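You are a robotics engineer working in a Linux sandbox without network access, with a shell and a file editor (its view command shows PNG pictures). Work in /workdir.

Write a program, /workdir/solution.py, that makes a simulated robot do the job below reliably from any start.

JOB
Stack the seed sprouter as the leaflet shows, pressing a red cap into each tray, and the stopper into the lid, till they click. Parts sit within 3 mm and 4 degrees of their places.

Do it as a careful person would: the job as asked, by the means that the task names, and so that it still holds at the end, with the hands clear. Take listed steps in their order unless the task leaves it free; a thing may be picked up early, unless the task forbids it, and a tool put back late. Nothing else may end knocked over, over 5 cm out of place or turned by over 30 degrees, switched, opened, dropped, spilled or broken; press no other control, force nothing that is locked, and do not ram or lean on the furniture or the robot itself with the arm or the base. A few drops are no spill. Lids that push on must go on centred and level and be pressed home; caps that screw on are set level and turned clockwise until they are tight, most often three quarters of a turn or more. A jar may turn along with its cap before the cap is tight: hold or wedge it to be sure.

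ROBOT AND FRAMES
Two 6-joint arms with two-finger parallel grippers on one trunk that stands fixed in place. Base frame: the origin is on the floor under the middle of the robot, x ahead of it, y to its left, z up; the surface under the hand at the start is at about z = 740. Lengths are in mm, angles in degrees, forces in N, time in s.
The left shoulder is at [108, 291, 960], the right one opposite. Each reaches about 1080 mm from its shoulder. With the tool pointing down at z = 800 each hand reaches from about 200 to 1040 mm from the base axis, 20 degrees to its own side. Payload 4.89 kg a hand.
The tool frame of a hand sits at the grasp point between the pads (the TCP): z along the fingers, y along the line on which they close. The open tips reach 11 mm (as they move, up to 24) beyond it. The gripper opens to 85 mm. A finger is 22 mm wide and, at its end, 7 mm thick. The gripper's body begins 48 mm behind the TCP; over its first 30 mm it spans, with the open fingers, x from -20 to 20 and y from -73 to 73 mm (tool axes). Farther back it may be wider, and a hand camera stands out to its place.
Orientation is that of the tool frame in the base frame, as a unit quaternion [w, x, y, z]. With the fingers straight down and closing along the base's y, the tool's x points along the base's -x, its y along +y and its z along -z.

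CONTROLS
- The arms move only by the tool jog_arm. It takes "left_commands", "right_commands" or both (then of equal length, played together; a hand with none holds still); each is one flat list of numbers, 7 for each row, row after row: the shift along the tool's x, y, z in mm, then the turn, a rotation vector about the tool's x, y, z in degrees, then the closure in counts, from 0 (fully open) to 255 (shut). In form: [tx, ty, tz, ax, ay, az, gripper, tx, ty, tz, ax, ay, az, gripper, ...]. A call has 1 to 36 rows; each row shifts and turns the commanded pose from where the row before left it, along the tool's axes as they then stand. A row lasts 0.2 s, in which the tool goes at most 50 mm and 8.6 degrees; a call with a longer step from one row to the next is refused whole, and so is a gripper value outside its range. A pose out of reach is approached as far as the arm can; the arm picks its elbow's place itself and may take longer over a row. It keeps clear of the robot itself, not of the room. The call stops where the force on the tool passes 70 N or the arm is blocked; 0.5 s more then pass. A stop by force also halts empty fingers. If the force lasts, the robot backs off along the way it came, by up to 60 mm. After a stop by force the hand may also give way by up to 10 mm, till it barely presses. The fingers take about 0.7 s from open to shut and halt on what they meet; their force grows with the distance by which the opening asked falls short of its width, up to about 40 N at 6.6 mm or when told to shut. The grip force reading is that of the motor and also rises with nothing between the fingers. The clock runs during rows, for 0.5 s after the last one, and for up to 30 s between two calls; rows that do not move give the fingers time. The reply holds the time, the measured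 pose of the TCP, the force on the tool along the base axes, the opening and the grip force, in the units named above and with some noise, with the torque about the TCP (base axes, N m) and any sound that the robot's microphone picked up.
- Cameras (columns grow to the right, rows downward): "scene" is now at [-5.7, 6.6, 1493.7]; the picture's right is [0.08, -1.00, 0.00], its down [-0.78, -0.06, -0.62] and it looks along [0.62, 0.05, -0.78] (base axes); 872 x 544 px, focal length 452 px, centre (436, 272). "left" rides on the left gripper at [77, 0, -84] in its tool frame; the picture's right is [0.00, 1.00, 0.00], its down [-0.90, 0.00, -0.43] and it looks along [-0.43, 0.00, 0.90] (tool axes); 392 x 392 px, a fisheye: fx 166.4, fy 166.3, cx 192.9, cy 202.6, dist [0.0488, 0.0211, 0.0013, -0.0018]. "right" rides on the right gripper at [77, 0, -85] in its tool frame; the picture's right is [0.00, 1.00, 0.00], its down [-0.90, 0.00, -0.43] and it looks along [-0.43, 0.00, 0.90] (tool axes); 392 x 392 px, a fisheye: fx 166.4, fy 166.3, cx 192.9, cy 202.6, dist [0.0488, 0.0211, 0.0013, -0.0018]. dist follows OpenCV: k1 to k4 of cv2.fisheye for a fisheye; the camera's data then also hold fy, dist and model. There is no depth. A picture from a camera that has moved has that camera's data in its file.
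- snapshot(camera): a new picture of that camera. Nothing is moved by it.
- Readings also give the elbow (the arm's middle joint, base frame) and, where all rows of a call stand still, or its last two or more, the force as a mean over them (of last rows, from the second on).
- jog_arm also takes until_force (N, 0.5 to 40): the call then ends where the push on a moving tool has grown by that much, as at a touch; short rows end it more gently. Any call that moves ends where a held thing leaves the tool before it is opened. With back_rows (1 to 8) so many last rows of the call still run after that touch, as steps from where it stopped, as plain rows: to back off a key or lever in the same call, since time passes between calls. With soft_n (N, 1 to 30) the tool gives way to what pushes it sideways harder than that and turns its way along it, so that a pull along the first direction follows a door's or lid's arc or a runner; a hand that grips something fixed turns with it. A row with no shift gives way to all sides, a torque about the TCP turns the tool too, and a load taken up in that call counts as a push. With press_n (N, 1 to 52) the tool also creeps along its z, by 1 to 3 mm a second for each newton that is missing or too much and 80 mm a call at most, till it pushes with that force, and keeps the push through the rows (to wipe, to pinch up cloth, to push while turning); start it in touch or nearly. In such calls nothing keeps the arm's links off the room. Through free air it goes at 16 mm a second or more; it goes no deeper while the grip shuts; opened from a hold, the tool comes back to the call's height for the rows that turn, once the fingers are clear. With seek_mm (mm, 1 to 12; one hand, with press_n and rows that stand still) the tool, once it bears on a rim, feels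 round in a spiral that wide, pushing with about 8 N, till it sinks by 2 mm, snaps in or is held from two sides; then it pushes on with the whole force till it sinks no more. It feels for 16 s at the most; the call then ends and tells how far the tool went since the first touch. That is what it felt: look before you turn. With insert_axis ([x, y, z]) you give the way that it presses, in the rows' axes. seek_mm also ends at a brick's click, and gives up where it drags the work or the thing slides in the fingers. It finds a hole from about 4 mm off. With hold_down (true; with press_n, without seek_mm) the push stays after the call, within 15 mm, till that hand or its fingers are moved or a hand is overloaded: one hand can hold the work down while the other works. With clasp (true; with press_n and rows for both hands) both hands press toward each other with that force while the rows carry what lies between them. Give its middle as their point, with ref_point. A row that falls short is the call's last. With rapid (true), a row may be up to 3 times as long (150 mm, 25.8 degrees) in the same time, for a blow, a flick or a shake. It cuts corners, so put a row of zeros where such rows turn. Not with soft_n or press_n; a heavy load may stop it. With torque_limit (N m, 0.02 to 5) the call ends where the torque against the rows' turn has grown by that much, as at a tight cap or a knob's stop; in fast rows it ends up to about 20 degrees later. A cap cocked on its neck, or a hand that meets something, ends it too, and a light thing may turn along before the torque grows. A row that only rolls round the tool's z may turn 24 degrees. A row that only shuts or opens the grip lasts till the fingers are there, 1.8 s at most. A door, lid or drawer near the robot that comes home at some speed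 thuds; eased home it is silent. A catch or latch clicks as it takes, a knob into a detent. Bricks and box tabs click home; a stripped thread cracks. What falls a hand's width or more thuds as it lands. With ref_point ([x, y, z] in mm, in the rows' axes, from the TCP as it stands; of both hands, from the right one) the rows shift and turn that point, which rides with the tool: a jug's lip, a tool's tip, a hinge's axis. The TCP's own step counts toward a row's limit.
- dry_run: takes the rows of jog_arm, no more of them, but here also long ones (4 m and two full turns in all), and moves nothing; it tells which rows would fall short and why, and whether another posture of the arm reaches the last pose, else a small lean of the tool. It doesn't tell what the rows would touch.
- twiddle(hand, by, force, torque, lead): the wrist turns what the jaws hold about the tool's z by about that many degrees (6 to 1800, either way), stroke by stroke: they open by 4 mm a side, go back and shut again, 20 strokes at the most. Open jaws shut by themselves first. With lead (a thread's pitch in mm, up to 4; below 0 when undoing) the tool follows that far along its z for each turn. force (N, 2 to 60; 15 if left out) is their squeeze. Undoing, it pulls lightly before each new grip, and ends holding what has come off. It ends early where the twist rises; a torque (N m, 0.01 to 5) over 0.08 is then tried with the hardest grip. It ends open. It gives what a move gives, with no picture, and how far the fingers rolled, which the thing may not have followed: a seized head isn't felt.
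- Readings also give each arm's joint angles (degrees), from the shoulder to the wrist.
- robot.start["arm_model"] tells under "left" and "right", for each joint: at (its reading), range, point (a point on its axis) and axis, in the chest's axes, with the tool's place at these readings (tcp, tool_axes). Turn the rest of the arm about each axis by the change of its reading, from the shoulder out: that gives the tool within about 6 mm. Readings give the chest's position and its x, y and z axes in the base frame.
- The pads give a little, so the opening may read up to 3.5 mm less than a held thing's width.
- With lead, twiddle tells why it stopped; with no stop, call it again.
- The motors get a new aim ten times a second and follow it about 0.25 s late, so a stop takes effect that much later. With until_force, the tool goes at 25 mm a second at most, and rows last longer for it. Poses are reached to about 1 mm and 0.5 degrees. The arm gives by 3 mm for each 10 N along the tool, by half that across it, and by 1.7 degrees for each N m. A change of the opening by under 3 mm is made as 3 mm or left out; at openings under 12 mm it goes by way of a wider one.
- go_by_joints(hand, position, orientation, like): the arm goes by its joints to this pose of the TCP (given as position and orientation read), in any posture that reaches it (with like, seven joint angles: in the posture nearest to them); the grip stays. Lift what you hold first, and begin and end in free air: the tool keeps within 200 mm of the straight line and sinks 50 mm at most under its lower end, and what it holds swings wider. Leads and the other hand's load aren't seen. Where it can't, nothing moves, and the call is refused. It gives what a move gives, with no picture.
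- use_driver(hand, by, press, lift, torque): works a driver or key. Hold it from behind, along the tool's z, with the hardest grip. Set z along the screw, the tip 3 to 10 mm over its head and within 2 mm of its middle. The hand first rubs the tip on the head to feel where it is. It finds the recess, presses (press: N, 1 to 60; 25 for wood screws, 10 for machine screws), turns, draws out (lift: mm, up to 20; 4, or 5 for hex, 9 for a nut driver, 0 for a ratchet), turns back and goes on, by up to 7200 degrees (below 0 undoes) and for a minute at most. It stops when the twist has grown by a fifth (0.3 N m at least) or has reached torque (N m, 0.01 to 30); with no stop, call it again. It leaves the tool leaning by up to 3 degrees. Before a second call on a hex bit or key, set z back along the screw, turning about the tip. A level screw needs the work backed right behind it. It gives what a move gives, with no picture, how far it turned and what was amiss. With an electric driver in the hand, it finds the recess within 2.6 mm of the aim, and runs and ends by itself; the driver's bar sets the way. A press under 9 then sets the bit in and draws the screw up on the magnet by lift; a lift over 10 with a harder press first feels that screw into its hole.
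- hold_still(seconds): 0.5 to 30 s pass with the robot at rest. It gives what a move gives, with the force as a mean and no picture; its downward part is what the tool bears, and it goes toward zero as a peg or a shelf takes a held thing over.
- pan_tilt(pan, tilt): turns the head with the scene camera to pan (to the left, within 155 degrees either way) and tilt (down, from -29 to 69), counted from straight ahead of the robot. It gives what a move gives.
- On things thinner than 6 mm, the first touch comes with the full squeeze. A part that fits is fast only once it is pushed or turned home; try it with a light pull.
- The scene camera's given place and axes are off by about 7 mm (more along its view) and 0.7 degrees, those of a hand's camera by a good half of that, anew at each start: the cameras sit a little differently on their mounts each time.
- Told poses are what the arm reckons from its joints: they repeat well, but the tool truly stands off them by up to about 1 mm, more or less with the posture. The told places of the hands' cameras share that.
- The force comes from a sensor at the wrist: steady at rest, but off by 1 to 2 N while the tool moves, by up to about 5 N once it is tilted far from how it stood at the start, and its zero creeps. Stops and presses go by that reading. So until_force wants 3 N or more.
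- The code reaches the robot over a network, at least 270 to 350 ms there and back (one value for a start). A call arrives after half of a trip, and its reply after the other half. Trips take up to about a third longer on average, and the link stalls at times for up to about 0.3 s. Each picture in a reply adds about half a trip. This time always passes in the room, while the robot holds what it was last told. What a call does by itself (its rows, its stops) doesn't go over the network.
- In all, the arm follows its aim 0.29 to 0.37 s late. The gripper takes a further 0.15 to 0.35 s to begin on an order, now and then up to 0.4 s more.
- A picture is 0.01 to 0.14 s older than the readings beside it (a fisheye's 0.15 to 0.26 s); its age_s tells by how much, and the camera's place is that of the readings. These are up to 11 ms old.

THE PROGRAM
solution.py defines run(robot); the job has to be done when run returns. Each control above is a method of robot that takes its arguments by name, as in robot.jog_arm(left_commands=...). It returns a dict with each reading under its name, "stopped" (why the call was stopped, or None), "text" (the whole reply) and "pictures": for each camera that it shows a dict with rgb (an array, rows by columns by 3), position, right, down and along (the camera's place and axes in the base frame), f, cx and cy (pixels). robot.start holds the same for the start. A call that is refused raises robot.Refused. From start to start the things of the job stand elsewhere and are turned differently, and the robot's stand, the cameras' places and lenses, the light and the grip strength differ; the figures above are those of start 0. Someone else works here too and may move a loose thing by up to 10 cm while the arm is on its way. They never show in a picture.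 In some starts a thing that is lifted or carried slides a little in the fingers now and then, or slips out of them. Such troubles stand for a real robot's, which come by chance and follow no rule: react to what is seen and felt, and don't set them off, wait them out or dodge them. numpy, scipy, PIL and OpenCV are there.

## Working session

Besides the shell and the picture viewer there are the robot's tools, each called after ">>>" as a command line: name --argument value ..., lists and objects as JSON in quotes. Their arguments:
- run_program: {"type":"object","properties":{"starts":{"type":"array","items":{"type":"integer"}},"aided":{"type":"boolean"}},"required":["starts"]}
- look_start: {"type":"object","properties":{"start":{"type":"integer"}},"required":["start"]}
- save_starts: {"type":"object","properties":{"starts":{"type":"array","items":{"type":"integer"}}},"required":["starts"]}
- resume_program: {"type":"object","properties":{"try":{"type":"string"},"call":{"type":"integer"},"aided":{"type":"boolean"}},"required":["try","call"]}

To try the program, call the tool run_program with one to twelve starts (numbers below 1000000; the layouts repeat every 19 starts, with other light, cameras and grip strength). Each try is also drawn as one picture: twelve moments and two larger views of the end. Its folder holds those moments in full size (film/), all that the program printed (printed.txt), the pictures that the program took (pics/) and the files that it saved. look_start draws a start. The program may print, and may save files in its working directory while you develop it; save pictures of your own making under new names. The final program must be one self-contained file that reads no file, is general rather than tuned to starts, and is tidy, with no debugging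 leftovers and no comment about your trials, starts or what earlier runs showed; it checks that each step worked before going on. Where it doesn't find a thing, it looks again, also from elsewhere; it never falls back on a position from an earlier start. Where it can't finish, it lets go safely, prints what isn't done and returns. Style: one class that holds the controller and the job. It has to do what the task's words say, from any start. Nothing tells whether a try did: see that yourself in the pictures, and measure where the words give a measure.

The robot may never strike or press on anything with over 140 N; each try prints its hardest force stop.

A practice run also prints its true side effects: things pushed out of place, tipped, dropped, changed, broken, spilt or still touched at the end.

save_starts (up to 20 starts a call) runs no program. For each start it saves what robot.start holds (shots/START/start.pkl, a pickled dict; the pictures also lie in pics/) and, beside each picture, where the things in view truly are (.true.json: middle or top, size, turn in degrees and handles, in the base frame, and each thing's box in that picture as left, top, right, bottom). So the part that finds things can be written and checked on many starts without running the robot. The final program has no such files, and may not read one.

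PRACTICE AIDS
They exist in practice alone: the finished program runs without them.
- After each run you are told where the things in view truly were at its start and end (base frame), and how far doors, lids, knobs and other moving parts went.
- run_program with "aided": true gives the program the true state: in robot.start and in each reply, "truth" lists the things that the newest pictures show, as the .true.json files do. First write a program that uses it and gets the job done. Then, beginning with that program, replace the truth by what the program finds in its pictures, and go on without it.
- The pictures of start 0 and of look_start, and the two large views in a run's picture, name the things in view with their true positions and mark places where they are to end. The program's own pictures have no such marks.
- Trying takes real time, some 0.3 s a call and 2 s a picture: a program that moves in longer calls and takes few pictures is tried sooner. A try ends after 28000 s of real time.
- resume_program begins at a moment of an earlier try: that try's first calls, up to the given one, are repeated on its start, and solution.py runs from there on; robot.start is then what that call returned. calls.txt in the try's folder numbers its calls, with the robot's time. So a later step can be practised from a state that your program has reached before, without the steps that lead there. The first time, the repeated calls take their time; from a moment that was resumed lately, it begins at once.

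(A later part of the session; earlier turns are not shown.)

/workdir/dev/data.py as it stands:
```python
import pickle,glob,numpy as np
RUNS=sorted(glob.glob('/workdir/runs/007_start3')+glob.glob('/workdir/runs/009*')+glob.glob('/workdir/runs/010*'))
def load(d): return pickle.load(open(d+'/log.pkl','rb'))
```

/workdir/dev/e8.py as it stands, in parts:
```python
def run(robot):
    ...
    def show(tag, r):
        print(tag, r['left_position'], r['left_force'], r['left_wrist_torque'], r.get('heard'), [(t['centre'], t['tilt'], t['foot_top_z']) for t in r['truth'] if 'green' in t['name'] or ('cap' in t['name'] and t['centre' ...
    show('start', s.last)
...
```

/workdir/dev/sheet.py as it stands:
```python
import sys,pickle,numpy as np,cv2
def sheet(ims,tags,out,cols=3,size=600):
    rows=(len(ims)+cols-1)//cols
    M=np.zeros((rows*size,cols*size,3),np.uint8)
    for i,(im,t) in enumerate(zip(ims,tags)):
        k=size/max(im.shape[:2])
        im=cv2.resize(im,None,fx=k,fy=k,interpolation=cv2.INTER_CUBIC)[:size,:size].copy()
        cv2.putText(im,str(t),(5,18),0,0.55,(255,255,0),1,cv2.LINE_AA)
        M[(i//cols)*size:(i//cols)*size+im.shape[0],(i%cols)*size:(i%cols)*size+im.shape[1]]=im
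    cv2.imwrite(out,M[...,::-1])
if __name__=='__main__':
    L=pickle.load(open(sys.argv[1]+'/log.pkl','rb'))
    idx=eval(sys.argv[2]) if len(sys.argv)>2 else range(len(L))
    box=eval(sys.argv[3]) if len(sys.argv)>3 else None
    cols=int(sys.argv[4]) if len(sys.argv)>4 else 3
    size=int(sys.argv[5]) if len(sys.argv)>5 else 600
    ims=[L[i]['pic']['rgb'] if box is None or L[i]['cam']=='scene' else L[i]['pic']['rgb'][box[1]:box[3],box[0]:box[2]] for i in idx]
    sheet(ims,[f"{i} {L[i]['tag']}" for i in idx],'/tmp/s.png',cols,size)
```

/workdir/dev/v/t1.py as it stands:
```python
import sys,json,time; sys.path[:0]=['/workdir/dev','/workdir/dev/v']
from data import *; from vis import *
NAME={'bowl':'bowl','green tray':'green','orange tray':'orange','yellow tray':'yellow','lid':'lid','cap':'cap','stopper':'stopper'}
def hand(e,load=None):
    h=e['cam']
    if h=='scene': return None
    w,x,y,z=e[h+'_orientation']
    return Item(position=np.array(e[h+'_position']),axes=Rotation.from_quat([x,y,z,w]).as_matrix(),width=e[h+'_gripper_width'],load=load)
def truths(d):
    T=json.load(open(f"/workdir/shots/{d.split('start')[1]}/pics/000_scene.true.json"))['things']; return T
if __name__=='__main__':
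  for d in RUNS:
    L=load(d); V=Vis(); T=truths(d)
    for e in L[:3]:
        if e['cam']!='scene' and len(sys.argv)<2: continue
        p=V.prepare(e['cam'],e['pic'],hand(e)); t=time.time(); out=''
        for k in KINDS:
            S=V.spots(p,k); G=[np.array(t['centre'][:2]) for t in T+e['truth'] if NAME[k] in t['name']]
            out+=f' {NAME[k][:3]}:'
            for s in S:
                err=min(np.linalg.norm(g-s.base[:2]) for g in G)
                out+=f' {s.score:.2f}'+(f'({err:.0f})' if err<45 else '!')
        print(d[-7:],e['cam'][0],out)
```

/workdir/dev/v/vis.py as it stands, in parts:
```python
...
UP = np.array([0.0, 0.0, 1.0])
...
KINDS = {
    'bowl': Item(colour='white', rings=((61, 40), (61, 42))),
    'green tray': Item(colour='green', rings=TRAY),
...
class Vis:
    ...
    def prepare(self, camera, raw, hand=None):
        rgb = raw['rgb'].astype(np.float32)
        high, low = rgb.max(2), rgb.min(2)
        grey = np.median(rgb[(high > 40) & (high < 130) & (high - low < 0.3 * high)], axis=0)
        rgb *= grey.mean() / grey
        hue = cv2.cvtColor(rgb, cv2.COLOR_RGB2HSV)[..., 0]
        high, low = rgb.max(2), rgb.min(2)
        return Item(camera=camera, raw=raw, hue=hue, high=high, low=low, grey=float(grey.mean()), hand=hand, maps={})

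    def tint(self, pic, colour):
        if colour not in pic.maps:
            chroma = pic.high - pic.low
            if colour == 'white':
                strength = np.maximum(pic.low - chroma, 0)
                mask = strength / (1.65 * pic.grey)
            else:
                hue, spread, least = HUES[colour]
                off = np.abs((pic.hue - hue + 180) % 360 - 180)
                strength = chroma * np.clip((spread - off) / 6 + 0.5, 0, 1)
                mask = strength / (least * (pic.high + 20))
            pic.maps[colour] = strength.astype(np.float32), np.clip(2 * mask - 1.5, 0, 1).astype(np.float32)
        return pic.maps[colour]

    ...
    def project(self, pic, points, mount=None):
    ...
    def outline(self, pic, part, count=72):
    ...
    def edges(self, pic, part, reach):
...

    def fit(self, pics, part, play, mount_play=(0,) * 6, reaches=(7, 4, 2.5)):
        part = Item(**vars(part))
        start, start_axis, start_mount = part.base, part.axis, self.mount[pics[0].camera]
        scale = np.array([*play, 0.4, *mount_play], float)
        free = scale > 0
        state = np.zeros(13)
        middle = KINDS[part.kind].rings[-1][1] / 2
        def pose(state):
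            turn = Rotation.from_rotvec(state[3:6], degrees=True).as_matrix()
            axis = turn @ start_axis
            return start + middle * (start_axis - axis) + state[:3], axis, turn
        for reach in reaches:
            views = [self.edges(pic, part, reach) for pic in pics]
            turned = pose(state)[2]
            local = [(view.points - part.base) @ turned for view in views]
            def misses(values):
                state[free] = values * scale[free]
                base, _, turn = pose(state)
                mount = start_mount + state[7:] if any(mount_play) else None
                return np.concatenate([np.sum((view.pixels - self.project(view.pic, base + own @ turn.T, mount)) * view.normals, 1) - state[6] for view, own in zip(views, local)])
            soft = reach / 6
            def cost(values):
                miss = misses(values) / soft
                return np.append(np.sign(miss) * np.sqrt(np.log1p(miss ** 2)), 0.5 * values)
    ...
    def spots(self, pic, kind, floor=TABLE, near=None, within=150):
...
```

View /tmp/s.png

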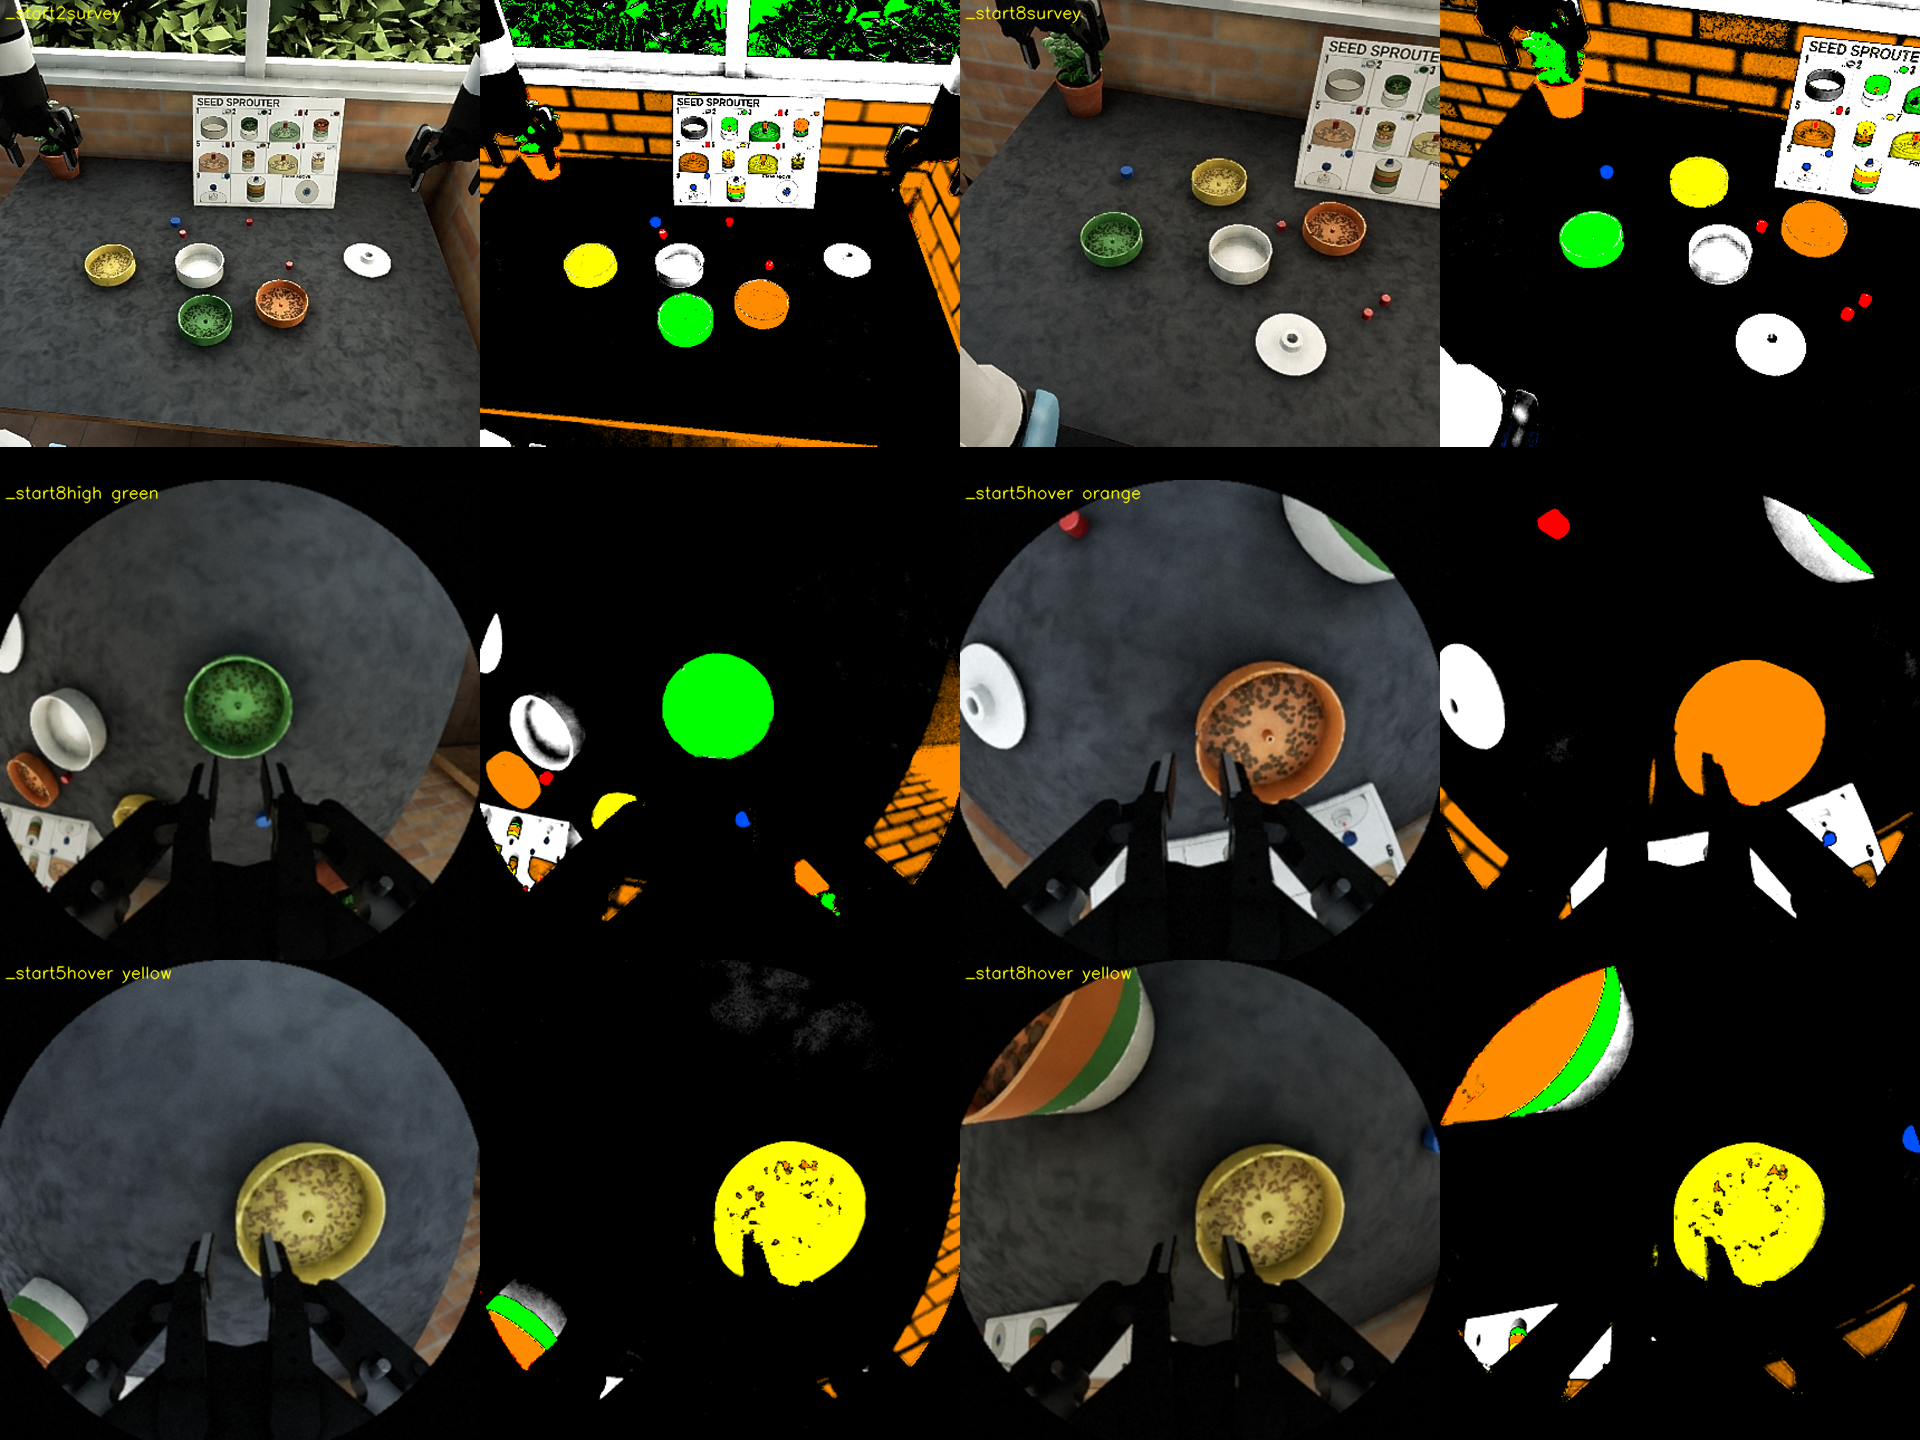

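```bash
cd /workdir && sed -i "s/rings=((61, 40), (61, 42))/rings=((61, 0), (61, 42))/" dev/v/vis.py && cat > dev/v/t3.py <<'E'
from t1 import *
np.set_printoptions(precision=2,suppress=True,linewidth=200)
def cal(V,L,T,idx=range(6),verbose=True):
    b=np.array([t for t in T if 'bowl' in t['name']][0]['centre'])
    for h in ('left','right'):
        E=[e for e in L if e['tag']=='cal' and e['cam']==h]
        P=[V.prepare(h,E[i]['pic'],hand(E[i])) for i in idx]
        t=time.time()
        s=V.spots(P[0],'bowl',near=b,within=60)[0]
        f=V.fit(P,s,(30,30,0,0,0,0),(5,5,5,1,1,1),reaches=(16,8,4,2.5))
        if verbose: print(h[0],'mount',V.mount[h],'bowl err',f.base[:2]-b[:2],f'match {f.match:.2f} rms {f.rms:.2f} bias {f.bias:.2f} t {time.time()-t:.1f}')
if __name__=='__main__':
  for d in RUNS:
    L=load(d); V=Vis(); T=truths(d); print(d[-7:])
    cal(V,L,T)
E
python3 dev/v/t3.py
```

```text
_start3
l mount [-1.63  1.75 -3.54  0.35  0.02 -0.33] bowl err [-1.07  0.56] match 0.83 rms 0.20 bias -0.26 t 0.3
r mount [-1.24  2.23 -5.04  0.18  0.81 -0.06] bowl err [-0.97  0.54] match 0.78 rms 0.30 bias 0.20 t 0.4
_start1
l mount [-2.14  0.45  4.91  0.04  0.47  0.27] bowl err [-1.06 -1.08] match 0.83 rms 0.24 bias -0.37 t 0.3
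r mount [-3.84  4.11  2.8   0.04  0.35  0.48] bowl err [-0.91 -0.47] match 0.82 rms 0.26 bias -0.31 t 0.3
_start2
l mount [ 4.76 -1.71  8.83  0.44 -0.01  0.14] bowl err [-0.54  0.56] match 0.80 rms 0.28 bias -0.49 t 0.4
r mount [  2.45   3.62 -17.72   0.41  -0.17   0.09] bowl err [0.35 1.31] match 0.85 rms 0.20 bias -0.32 t 0.3
start10
l mount [-0.86  1.24 -0.58  0.04  0.03 -0.25] bowl err [ 0.54 -0.46] match 0.81 rms 0.27 bias -0.44 t 0.3
r mount [-1.55  5.25  1.11  0.44  0.54  0.23] bowl err [ 0.13 -0.5 ] match 0.84 rms 0.21 bias -0.05 t 0.3
start11
l mount [ 2.7   1.88 -5.61 -0.14  0.01 -0.35] bowl err [-0.23 -1.13] match 0.85 rms 0.21 bias -0.44 t 0.3
r mount [-1.69 -0.08 -9.4   0.04  0.3  -0.23] bowl err [-0.32 -0.13] match 0.85 rms 0.23 bias -0.50 t 0.3
_start4
l mount [-6.67  1.05 -7.14  0.26  0.14 -0.44] bowl err [ 0.74 -0.65] match 0.83 rms 0.29 bias -0.47 t 0.3
r mount [-4.78 -0.61  1.41  0.33  0.55 -0.19] bowl err [ 0.14 -1.  ] match 0.82 rms 0.27 bias -0.51 t 0.3
_start5
l mount [-0.63 -0.47 -2.47 -0.4   0.01  0.13] bowl err [ 1.02 -0.72] match 0.82 rms 0.23 bias -0.42 t 0.3
r mount [ 1.    0.78 -7.85  0.11  0.09 -0.01] bowl err [ 0.27 -0.87] match 0.81 rms 0.25 bias -0.43 t 0.3
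_start6
l mount [ 3.94  2.81 -2.7   0.1   0.    0.33] bowl err [1.02 0.22] match 0.85 rms 0.17 bias -0.41 t 0.3
r mount [ 1.22  0.94  1.81 -0.17  0.   -0.01] bowl err [0.64 0.04] match 0.84 rms 0.24 bias -0.27 t 0.3
_start7
l mount [ 1.73  1.91 -2.93  0.08  0.2   0.55] bowl err [ 0.39 -0.21] match 0.80 rms 0.26 bias -0.47 t 0.4
r mount [ 0.97  2.74 -7.22  0.31  0.34 -0.51] bowl err [0.84 0.19] match 0.83 rms 0.24 bias -0.33 t 0.3
_start8
l mount [-2.78 -0.43 -2.87  0.39  0.26  0.26] bowl err [ 0.04 -0.07] match 0.81 rms 0.26 bias -0.38 t 0.3
r mount [ 0.34  0.17 -8.74 -0.34  0.63 -0.19] bowl err [ 0.46 -0.03] match 0.82 rms 0.24 bias -0.22 t 0.3
_start9
l mount [ 5.44  3.05  2.03  0.22  0.45 -0.07] bowl err [ 0.72 -0.94] match 0.83 rms 0.25 bias -0.49 t 0.3
r mount [ 2.09  2.   -4.12 -1.05 -4.32  2.08] bowl err [4.17 5.75] match 0.23 rms 0.31 bias 1.37 t 0.4
```

```bash
cd /workdir && python3 - <<'E'
s=open('dev/v/vis.py').read()
s=s.replace("reaches=(7, 4, 2.5)):","reaches=(7, 4, 2.5), guides=None):")
s=s.replace("""            views = [self.edges(pic, part, reach) for pic in pics]
            turned = pose(state)[2]
            local = [(view.points - part.base) @ turned for view in views]
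""","""            guides = guides or [part] * len(pics)
            views = [self.edges(pic, guide, reach) for pic, guide in zip(pics, guides)]
            local = [(view.points - guide.base) @ pose(state)[2] for view, guide in zip(views, guides)]
            guides = None
""")
s=s.replace("* view.normals, 1) - state[6]","* view.normals, 1) + 0.35 - state[6]")
open('dev/v/vis.py','w').write(s)
s=open('dev/v/t3.py').read()
s=s.replace("""        s=V.spots(P[0],'bowl',near=b,within=60)[0]
        f=V.fit(P,s,(30,30,0,0,0,0),(5,5,5,1,1,1),reaches=(16,8,4,2.5))""","""        G=[V.fit([p],V.spots(p,'bowl',near=b,within=60)[0],(30,30,10,0,0,0),reaches=(12,5,2.5)) for p in P]
        s=Item(**vars(G[0])); s.base=np.append(s.base[:2],740)
        f=V.fit(P,s,(30,30,0,0,0,0),(5,5,8,1,1,1),reaches=(7,7,4,2.5),guides=G)""")
open('dev/v/t3.py','w').write(s)
E
cat > dev/v/t4.py <<'E'
from t3 import *
from collections import defaultdict
K={v:k for k,v in NAME.items()}
R=defaultdict(list)
for d in RUNS:
    L=load(d); V=Vis(); T=truths(d); cal(V,L,T,verbose='start9' in d)
    for i,e in enumerate(L):
        w=e['tag'].split()
        if w[0] not in ('high','hover','grasped'): continue
        k=K[w[1]]; H=hand(e)
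        G=[t for t in e['truth'] if w[1] in t['name'] and t['centre'][2]<765]
        if not G: continue
        g=np.array(min(G,key=lambda t:np.linalg.norm(np.array(t['centre'][:2])-H.position[:2]))['centre'])
        p=V.prepare(e['cam'],e['pic'],H)
        S=V.spots(p,k,near=g+[10,-10,0],within=60)
        if not S: print('none',d[-7:],i,e['tag']); continue
        f=V.fit([p],S[0],(30,30,0,0,0,0))
        err=f.base[:2]-g[:2]; inh=(f.base-H.position)@H.axes
        R[w[1],w[0]].append([*err,f.match,f.rms,f.bias,f.seen,S[0].score,np.linalg.norm(S[0].base[:2]-g[:2]),inh[0],abs(inh[1])])
        if np.linalg.norm(err)>2.5 or f.match<0.55: print('bad',d[-7:],i,e['tag'],np.array(R[w[1],w[0]][-1]))
for k in sorted(R):
    A=np.array(R[k]); print(k,len(A),'mean',A.mean(0),'sd',A.std(0)[[0,1,4,8,9]],'min',A.min(0)[[2,6]],'max',A.max(0)[7])
E
python3 dev/v/t4.py
```

```text
bad _start3 33 hover orange [ 9.79  7.01  0.31  0.72  0.33 48.    0.7   8.94 -5.56 69.59]
bad _start3 63 hover cap [-0.86 -0.03  0.31  1.32  0.87 72.    0.89  2.83  1.52  1.16]
bad _start3 64 grasped cap [-0.17  1.26  0.36  0.71  0.37 72.    0.96  0.    0.49  1.02]
bad _start1 24 grasped cap [ 3.72 -3.74  0.35  0.75  1.08 30.    0.57  4.   -3.67  3.74]
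bad _start1 38 grasped cap [-0.81 -1.87  0.47  0.42  0.23 53.    0.73  4.47 -0.74  0.76]
bad _start1 45 grasped yellow [16.85 25.5   0.09  1.98 -0.   37.    0.48 28.84 -6.77 89.13]
bad _start1 52 grasped cap [-0.25 -0.77  0.52  0.5   0.43 41.    0.94  2.   -0.73  0.61]
bad _start2 24 grasped cap [-0.38 -0.77  0.42  0.81 -0.74 42.    0.56  2.   -0.05  0.18]
bad _start2 65 hover stopper [ 5.14  2.52  0.92  0.16  0.9  72.    0.97  6.32 54.55 24.81]
bad start10 66 grasped stopper [ 1.16 -1.86  0.54  0.8   0.51 49.    0.88  6.   -1.24  2.04]
bad _start5 31 grasped orange [ 2.44 -1.    0.95  0.18  0.23 37.    0.61 14.42 -2.15 58.79]
bad _start5 38 grasped cap [ 2.35 -0.97  0.78  0.37  0.4  38.    0.88  4.   -2.41  1.22]
bad _start5 45 grasped yellow [ 2.83 -0.41  0.98  0.13  0.55 38.    0.59 14.42 -1.87 58.82]
bad _start6 16 hover green [ 5.06  3.69  0.79  0.37 -0.48 58.    0.97  8.94 34.11 10.42]
bad _start6 27 grasped cap [ 3.08 -2.12  0.75  0.3   1.56 34.    0.96  2.83 -4.2   0.54]
bad _start6 41 grasped cap [ 2.66 -0.22  0.93  0.25  0.75 24.    0.92  4.47 -2.92  0.08]
bad _start8 45 grasped yellow [16.6  22.4   0.12  0.72 -0.09 36.    0.51 28.84 -7.99 85.47]
l mount [ 5.45  3.04  2.03  0.22  0.45 -0.06] bowl err [ 0.72 -0.94] match 0.83 rms 0.25 bias -0.15 t 0.5
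r mount [-0.   -1.88 -1.62 -1.84 -3.48  0.58] bowl err [5.8  5.62] match 0.22 rms 0.31 bias -0.16 t 0.6
bad _start9 29 high orange [  7.22 -14.46   0.56   0.6    0.13  63.     0.87  20.    -8.89  13.7 ]
bad _start9 30 hover orange [  1.74 -11.36   0.57   0.33  -1.33  56.     0.72  11.31  -5.85  49.01]
bad _start9 31 grasped orange [ 2.16 -8.36  0.63  0.15 -0.41 36.    0.59  8.94 -6.04 51.35]
bad _start9 36 high cap [  9.31 -15.46   0.84   0.19   0.58  72.     0.97  18.87  -9.45  15.68]
bad _start9 37 hover cap [ 9.35 -6.61  0.75  0.49  0.57 72.    0.97 11.66 -7.43  9.7 ]
bad _start9 38 grasped cap [ 8.08 -4.25  0.71  0.62  1.08 27.    0.93  8.94 -7.19  7.56]
bad _start9 50 high cap [ 11.2  -17.08   0.82   0.34   0.02  72.     0.96  18.87 -12.74  15.3 ]
bad _start9 51 hover cap [ 6.06 -9.05  0.73  0.45  0.55 72.    0.95 10.   -6.85  8.54]
bad _start9 52 grasped cap [ 5.43 -7.17  0.66  0.18  0.38 27.    0.93 10.   -6.    7.73]
bad _start9 57 high lid [ 12.   -16.     0.     9.     0.    72.     0.28  20.   -13.44  14.61]
bad _start9 58 hover lid [ 12.21 -13.7    0.03   0.     0.    59.     0.35  14.42 -12.71  13.05]
bad _start9 59 grasped lid [ 4.   -8.    0.    9.    0.   49.    0.27  8.94 -3.87  8.06]
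('cap', 'grasped') 34 mean [ 1.37 -0.94  0.69  0.38  0.38 39.03  0.88  3.43 -1.46  1.1 ] sd [1.7  1.55 0.48 1.66 1.75] min [0.35 0.56] max 10.0
('cap', 'high') 34 mean [ 1.05 -1.46  0.86  0.31  0.64 72.    0.98  2.17 -0.97  2.09] sd [2.47 3.77 0.2  3.1  3.43] min [0.61 0.89] max 18.867962264113206
('cap', 'hover') 34 mean [ 1.15 -0.87  0.86  0.31  0.79 72.    0.97  2.67 -1.18  1.22] sd [1.85 1.88 0.16 1.89 2.03] min [0.31 0.89] max 11.661903789690601
('green', 'grasped') 11 mean [ 0.91 -0.58  0.9   0.24 -0.17 39.    0.66 12.54 -0.88 58.54] sd [0.66 0.65 0.51 0.73 0.75] min [0.82 0.61] max 14.422205101855956
('green', 'high') 12 mean [-0.07 -0.5   0.87  0.29  0.15 65.    0.99  4.   -0.42  0.91] sd [0.91 0.74 0.18 0.79 0.68] min [0.77 0.99] max 4.0
('green', 'hover') 12 mean [ 0.75 -0.05  0.87  0.27 -0.14 52.83  0.85  8.12  2.69 55.48] sd [ 1.59  1.36  0.37  9.53 13.62] min [0.79 0.81] max 8.94427190999916
('lid', 'grasped') 11 mean [ 1.39 -0.84  0.86  1.    1.41 44.82  0.71  0.81 -1.15  1.17] sd [1.08 2.29 0.51 1.16 2.2 ] min [0.   0.27] max 8.94427190999916
('lid', 'high') 11 mean [ 0.87 -1.7   0.89  0.93  0.83 72.    0.89  1.82 -0.67  2.72] sd [3.62 4.57 0.31 4.23 3.96] min [0.   0.28] max 20.0
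('lid', 'hover') 11 mean [ 1.63 -1.41  0.87  0.16  1.07 59.    0.85  1.31 -1.89  2.  ] sd [3.42 3.93 0.43 3.57 3.53] min [0.03 0.35] max 14.422205101855956
('orange', 'grasped') 11 mean [ 1.   -0.81  0.88  0.17  0.08 38.    0.61 10.86 -1.42 57.79] sd [1.18 2.45 0.46 1.63 2.12] min [0.63 0.57] max 14.422205101855956
('orange', 'high') 11 mean [ 0.32 -1.43  0.82  0.35  0.18 64.82  0.97  5.45 -0.9   2.64] sd [2.32 4.17 0.32 3.42 3.66] min [0.56 0.87] max 20.0
('orange', 'hover') 11 mean [ 1.59 -0.53  0.8   0.26  0.01 52.55  0.78  8.56 -1.33 59.49] sd [2.73 4.04 0.54 2.23 4.53] min [0.31 0.7 ] max 11.313708498984761
('stopper', 'grasped') 11 mean [ 0.51 -0.88  0.75  0.39  0.41 50.55  0.93  4.49 -0.37  1.04] sd [0.94 0.83 0.11 0.76 0.57] min [0.54 0.88] max 6.324555320336759
('stopper', 'high') 12 mean [-0.14 -0.62  0.93  0.23  0.51 72.    0.93  0.9  -0.07  1.55] sd [0.68 0.61 0.08 1.96 1.37] min [0.88 0.89] max 2.8284271247461903
('stopper', 'hover') 12 mean [ 0.8  -0.12  0.94  0.19  0.68 72.    0.97  3.3   4.27  3.07] sd [ 1.47  0.99  0.12 15.18  6.61] min [0.89 0.96] max 6.324555320336759
('yellow', 'grasped') 11 mean [ 4.09  4.08  0.76  0.37  0.03 38.73  0.54 15.6  -2.38 63.72] sd [ 6.02  9.41  0.46  2.49 11.15] min [0.09 0.48] max 28.844410203711913
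('yellow', 'high') 11 mean [-0.33 -0.68  0.88  0.27  0.11 71.45  0.98  4.    1.06  1.23] sd [0.54 0.65 0.24 1.39 1.07] min [0.74 0.96] max 4.0
('yellow', 'hover') 11 mean [ 0.66 -0.48  0.86  0.21  0.03 52.64  0.77  8.35 -0.6  59.23] sd [0.59 0.48 0.39 0.83 0.68] min [0.64 0.73] max 8.94427190999916
```

```bash
cd /workdir && cat > dev/v/show.py <<'E'
from t3 import *
from sheet import sheet
def overlay(V,p,f,k=4,pad=14,reach=4):
    pts,px,n=V.outline(p,f); E=V.edges(p,f,reach)
    if len(px)==0: return p.raw['rgb']
    c=(px.min(0)+px.max(0))/2; r=(px.max(0)-px.min(0)).max()/2+pad; k=480/(2*r)
    M=np.array([[k,0,-k*(c[0]-r)],[0,k,-k*(c[1]-r)]])
    im=cv2.warpAffine(p.raw['rgb'],M,(480,480),flags=cv2.INTER_CUBIC)
    for q,col in ((px,(0,255,255)),(E.pixels,(255,0,255))):
        for u in q@M[:,:2].T+M[:,2]: cv2.circle(im,(int(round(u[0])),int(round(u[1]))),2,col,-1)
    return im
K={v:k for k,v in NAME.items()}
def run(items):
    ims=[];tags=[]
    for r,i in items:
        d=[x for x in RUNS if x.endswith('start%d'%r)][0]
        L=load(d); V=Vis(); T=truths(d); cal(V,L,T,verbose=False); e=L[i]; w=e['tag'].split()
        k=K[w[1]] if len(w)>1 else 'bowl'; H=hand(e); p=V.prepare(e['cam'],e['pic'],H)
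        G=[t for t in e['truth']+T*(k=='bowl') if NAME[k] in t['name']]
        g=min(G,key=lambda t:np.linalg.norm(np.array(t['centre'])-H.position))
        f=Item(kind=k,base=np.array([*g['centre'][:2],g['foot_top_z'][0]]),axis=UP)
        f=V.fit([p],f,(30,30,0,0,0,0))
        ims.append(overlay(V,p,f));tags.append(f"{r} {i} {e['tag']} m{f.match:.2f} g{p.grey:.0f}")
    sheet(ims,tags,'/tmp/s.png',4,480)
if __name__=='__main__': run(eval(sys.argv[1]))
E
python3 dev/v/show.py "[(9,9),(9,11),(9,58),(4,7),(4,16),(4,30),(4,23),(4,24),(1,24),(6,27),(4,65),(10,66)]"
```

```text
(no output)
```

View /tmp/s.png

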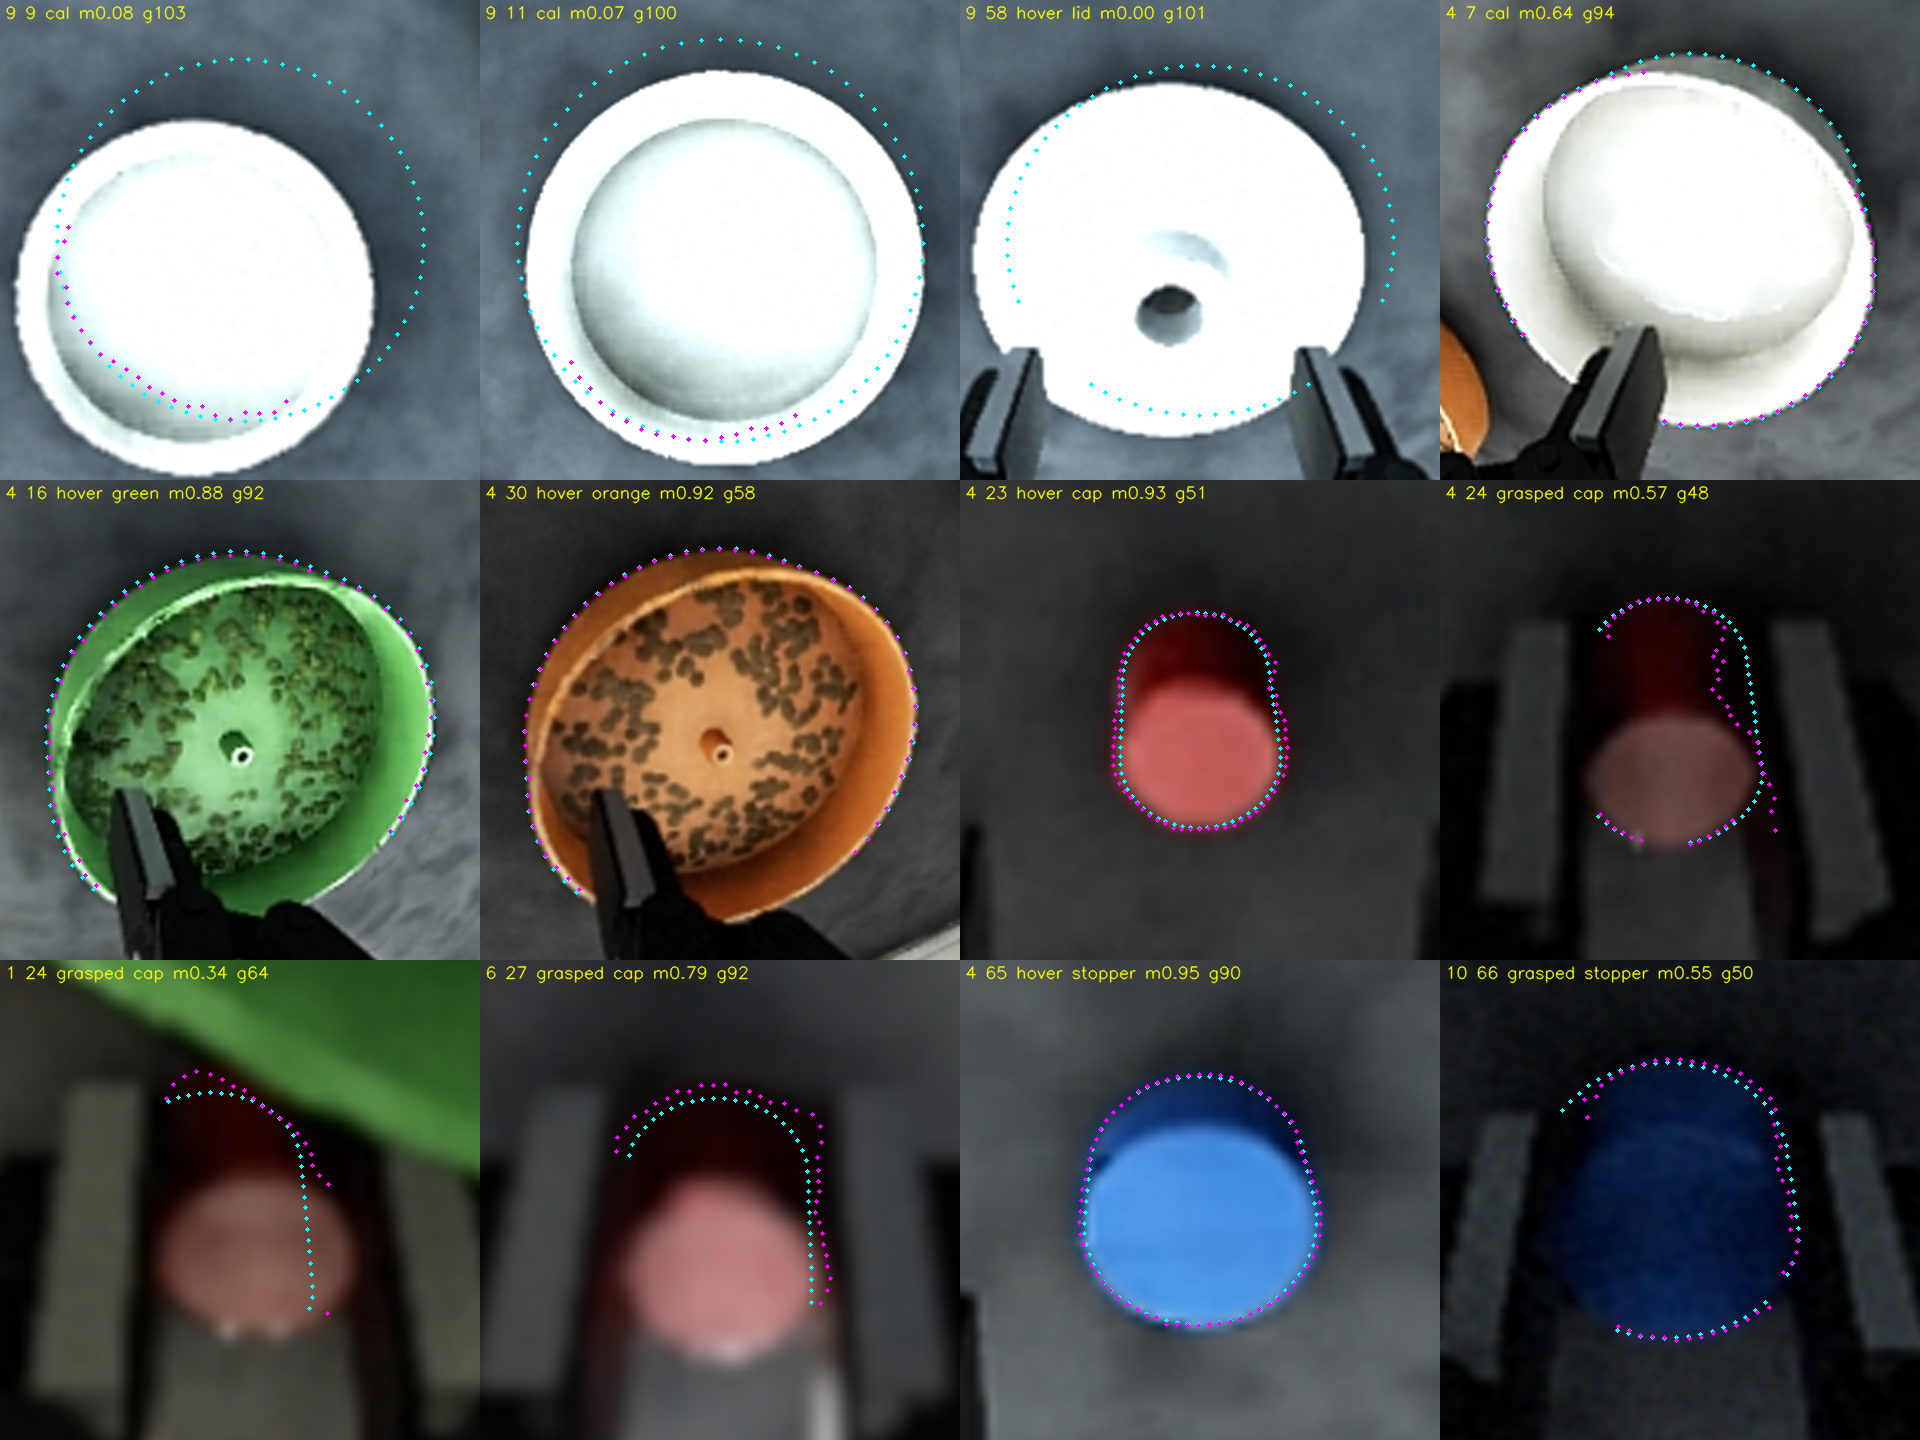

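```bash
cd /workdir && python3 - <<'E'
s=open('dev/v/vis.py').read()
s=s.replace("        rgb *= grey.mean() / grey\n","        rgb *= 1 + (grey.mean() / grey - 1) * np.clip((255 - low[..., None]) / 80, 0, 1)\n")
s=s.replace("""                strength = np.maximum(pic.low - chroma, 0)
                mask = strength / (1.65 * pic.grey)""","""                strength = np.maximum(pic.low - np.maximum(chroma - 20, 0), 0)
                mask = strength / (1.2 * pic.grey + 40)""")
open('dev/v/vis.py','w').write(s)
E
cat > dev/v/t5.py <<'E'
from t3 import *
from collections import defaultdict
K={v:k for k,v in NAME.items()}
R=defaultdict(list); D=defaultdict(list)
for d in RUNS:
    L=load(d); V=Vis(); T=truths(d); cal(V,L,T,verbose='start9' in d)
    last={}
    for i,e in enumerate(L):
        w=e['tag'].split()
        if w[0] not in ('high','hover','grasped'): continue
        k=K[w[1]]; H=hand(e)
        G=[t for t in e['truth'] if w[1] in t['name'] and t['centre'][2]<765 and t['tilt']<5]
        if not G: continue
        g=np.array(min(G,key=lambda t:np.linalg.norm(np.array(t['centre'][:2])-H.position[:2]))['centre'])
        if np.linalg.norm(g[:2]-H.position[:2])>70: continue
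        p=V.prepare(e['cam'],e['pic'],H)
        f=V.fit([p],Item(kind=k,base=np.array([*g[:2],740]),axis=UP),(30,30,0,0,0,0))
        kk=k.split()[-1]
        D[kk,w[0]].append([*((f.base-[*g[:2],740])@H.axes)[:2],f.match,f.bias])
        if w[0]=='high': last[k]=f,g
        elif np.linalg.norm(last[k][1]-g)<0.5:
            D[kk,w[0]+'-high'].append([*((f.base-last[k][0].base)@H.axes)[:2],0,0])
            E=V.edges(p,last[k][0],3); m=np.sum((E.pixels-V.project(p,E.points))*E.normals,1)
            for z,mm in zip(E.points[:,2]-740,m):
                if abs(z-round(z))<0.01: R[kk,w[0],round(z)].append(mm)
for k in sorted(D): A=np.array(D[k]); print(k,len(A),'mean',A.mean(0),'sd',A.std(0),'min match',A[:,2].min().round(2))
for k in sorted(R):
    if len(R[k])>20: print(k,len(R[k]),np.percentile(R[k],[16,50,84]))
E
python3 dev/v/t5.py
```

```text
l mount [ 5.5   3.08  2.16  0.24  0.44 -0.07] bowl err [ 0.74 -0.95] match 0.83 rms 0.25 bias -0.29 t 0.5
r mount [-1.71 -1.46 -2.25  0.28  0.1   0.16] bowl err [-1.15 -0.18] match 0.84 rms 0.29 bias -0.13 t 0.5
('cap', 'grasped') 33 mean [-1.09 -0.5   0.71  0.36] sd [1.1  0.83 0.13 0.48] min match 0.34
('cap', 'high') 33 mean [-0.46 -0.56  0.87  0.63] sd [0.81 0.68 0.05 0.19] min match 0.77
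('cap', 'hover') 33 mean [-0.8  -0.35  0.88  0.79] sd [0.72 0.61 0.04 0.15] min match 0.76
('cap', 'hover-high') 33 mean [-0.33  0.09  0.    0.  ] sd [0.42 0.3  0.   0.  ] min match 0.0
('lid', 'grasped') 11 mean [-1.05 -0.13  0.95  1.45] sd [0.72 0.35 0.02 0.22] min match 0.89
('lid', 'high') 11 mean [ 0.39 -0.27  0.97  0.86] sd [0.92 0.65 0.01 0.15] min match 0.94
('lid', 'hover') 11 mean [-0.48 -0.2   0.95  1.09] sd [0.73 0.63 0.01 0.23] min match 0.93
('lid', 'hover-high') 11 mean [-0.87  0.07  0.    0.  ] sd [0.49 0.22 0.   0.  ] min match 0.0
('stopper', 'grasped') 11 mean [-0.54 -0.63  0.77  0.39] sd [0.8  1.06 0.08 0.11] min match 0.55
('stopper', 'grasped-high') 2 mean [-0.22  0.44  0.    0.  ] sd [0.41 0.46 0.   0.  ] min match 0.0
('stopper', 'high') 12 mean [ 0.18 -0.64  0.93  0.5 ] sd [0.66 0.6  0.02 0.09] min match 0.88
('stopper', 'hover') 12 mean [-0.77  0.01  0.94  0.67] sd [1.45 1.03 0.02 0.12] min match 0.89
('stopper', 'hover-high') 11 mean [-0.51  0.32  0.    0.  ] sd [0.4  0.47 0.   0.  ] min match 0.0
('tray', 'grasped') 33 mean [-0.97 -0.07  0.9  -0.02] sd [1.01 0.71 0.05 0.56] min match 0.81
('tray', 'grasped-high') 3 mean [-1.49  1.01  0.    0.  ] sd [0.62 0.48 0.   0.  ] min match 0.0
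('tray', 'high') 34 mean [ 0.36 -0.46  0.86  0.11] sd [0.87 0.72 0.09 0.29] min match 0.56
('tray', 'hover') 34 mean [-0.59 -0.01  0.86 -0.03] sd [0.98 1.17 0.09 0.43] min match 0.63
('tray', 'hover-high') 33 mean [-0.72  0.42  0.    0.  ] sd [0.38 0.45 0.   0.  ] min match 0.0
('cap', 'hover', 0) 799 [-0.32  0.11  0.56]
('cap', 'hover', 17) 950 [0.16 0.56 1.05]
('lid', 'hover', 7) 196 [-0.71 -0.23  0.23]
('lid', 'hover', 10) 455 [0.19 0.76 1.31]
('stopper', 'grasped', 8) 50 [-1.1  -0.1   0.45]
('stopper', 'grasped', 21) 44 [-0.84 -0.21  0.92]
('stopper', 'hover', 8) 303 [-0.71 -0.15  0.38]
('stopper', 'hover', 21) 380 [0.07 0.61 1.09]
('tray', 'grasped', 7) 65 [-2.7  -1.78 -1.12]
('tray', 'grasped', 36) 38 [-1.66 -0.27  0.71]
('tray', 'hover', 7) 701 [-1.63 -1.08 -0.61]
('tray', 'hover', 36) 852 [-1.48 -0.46  0.26]
```

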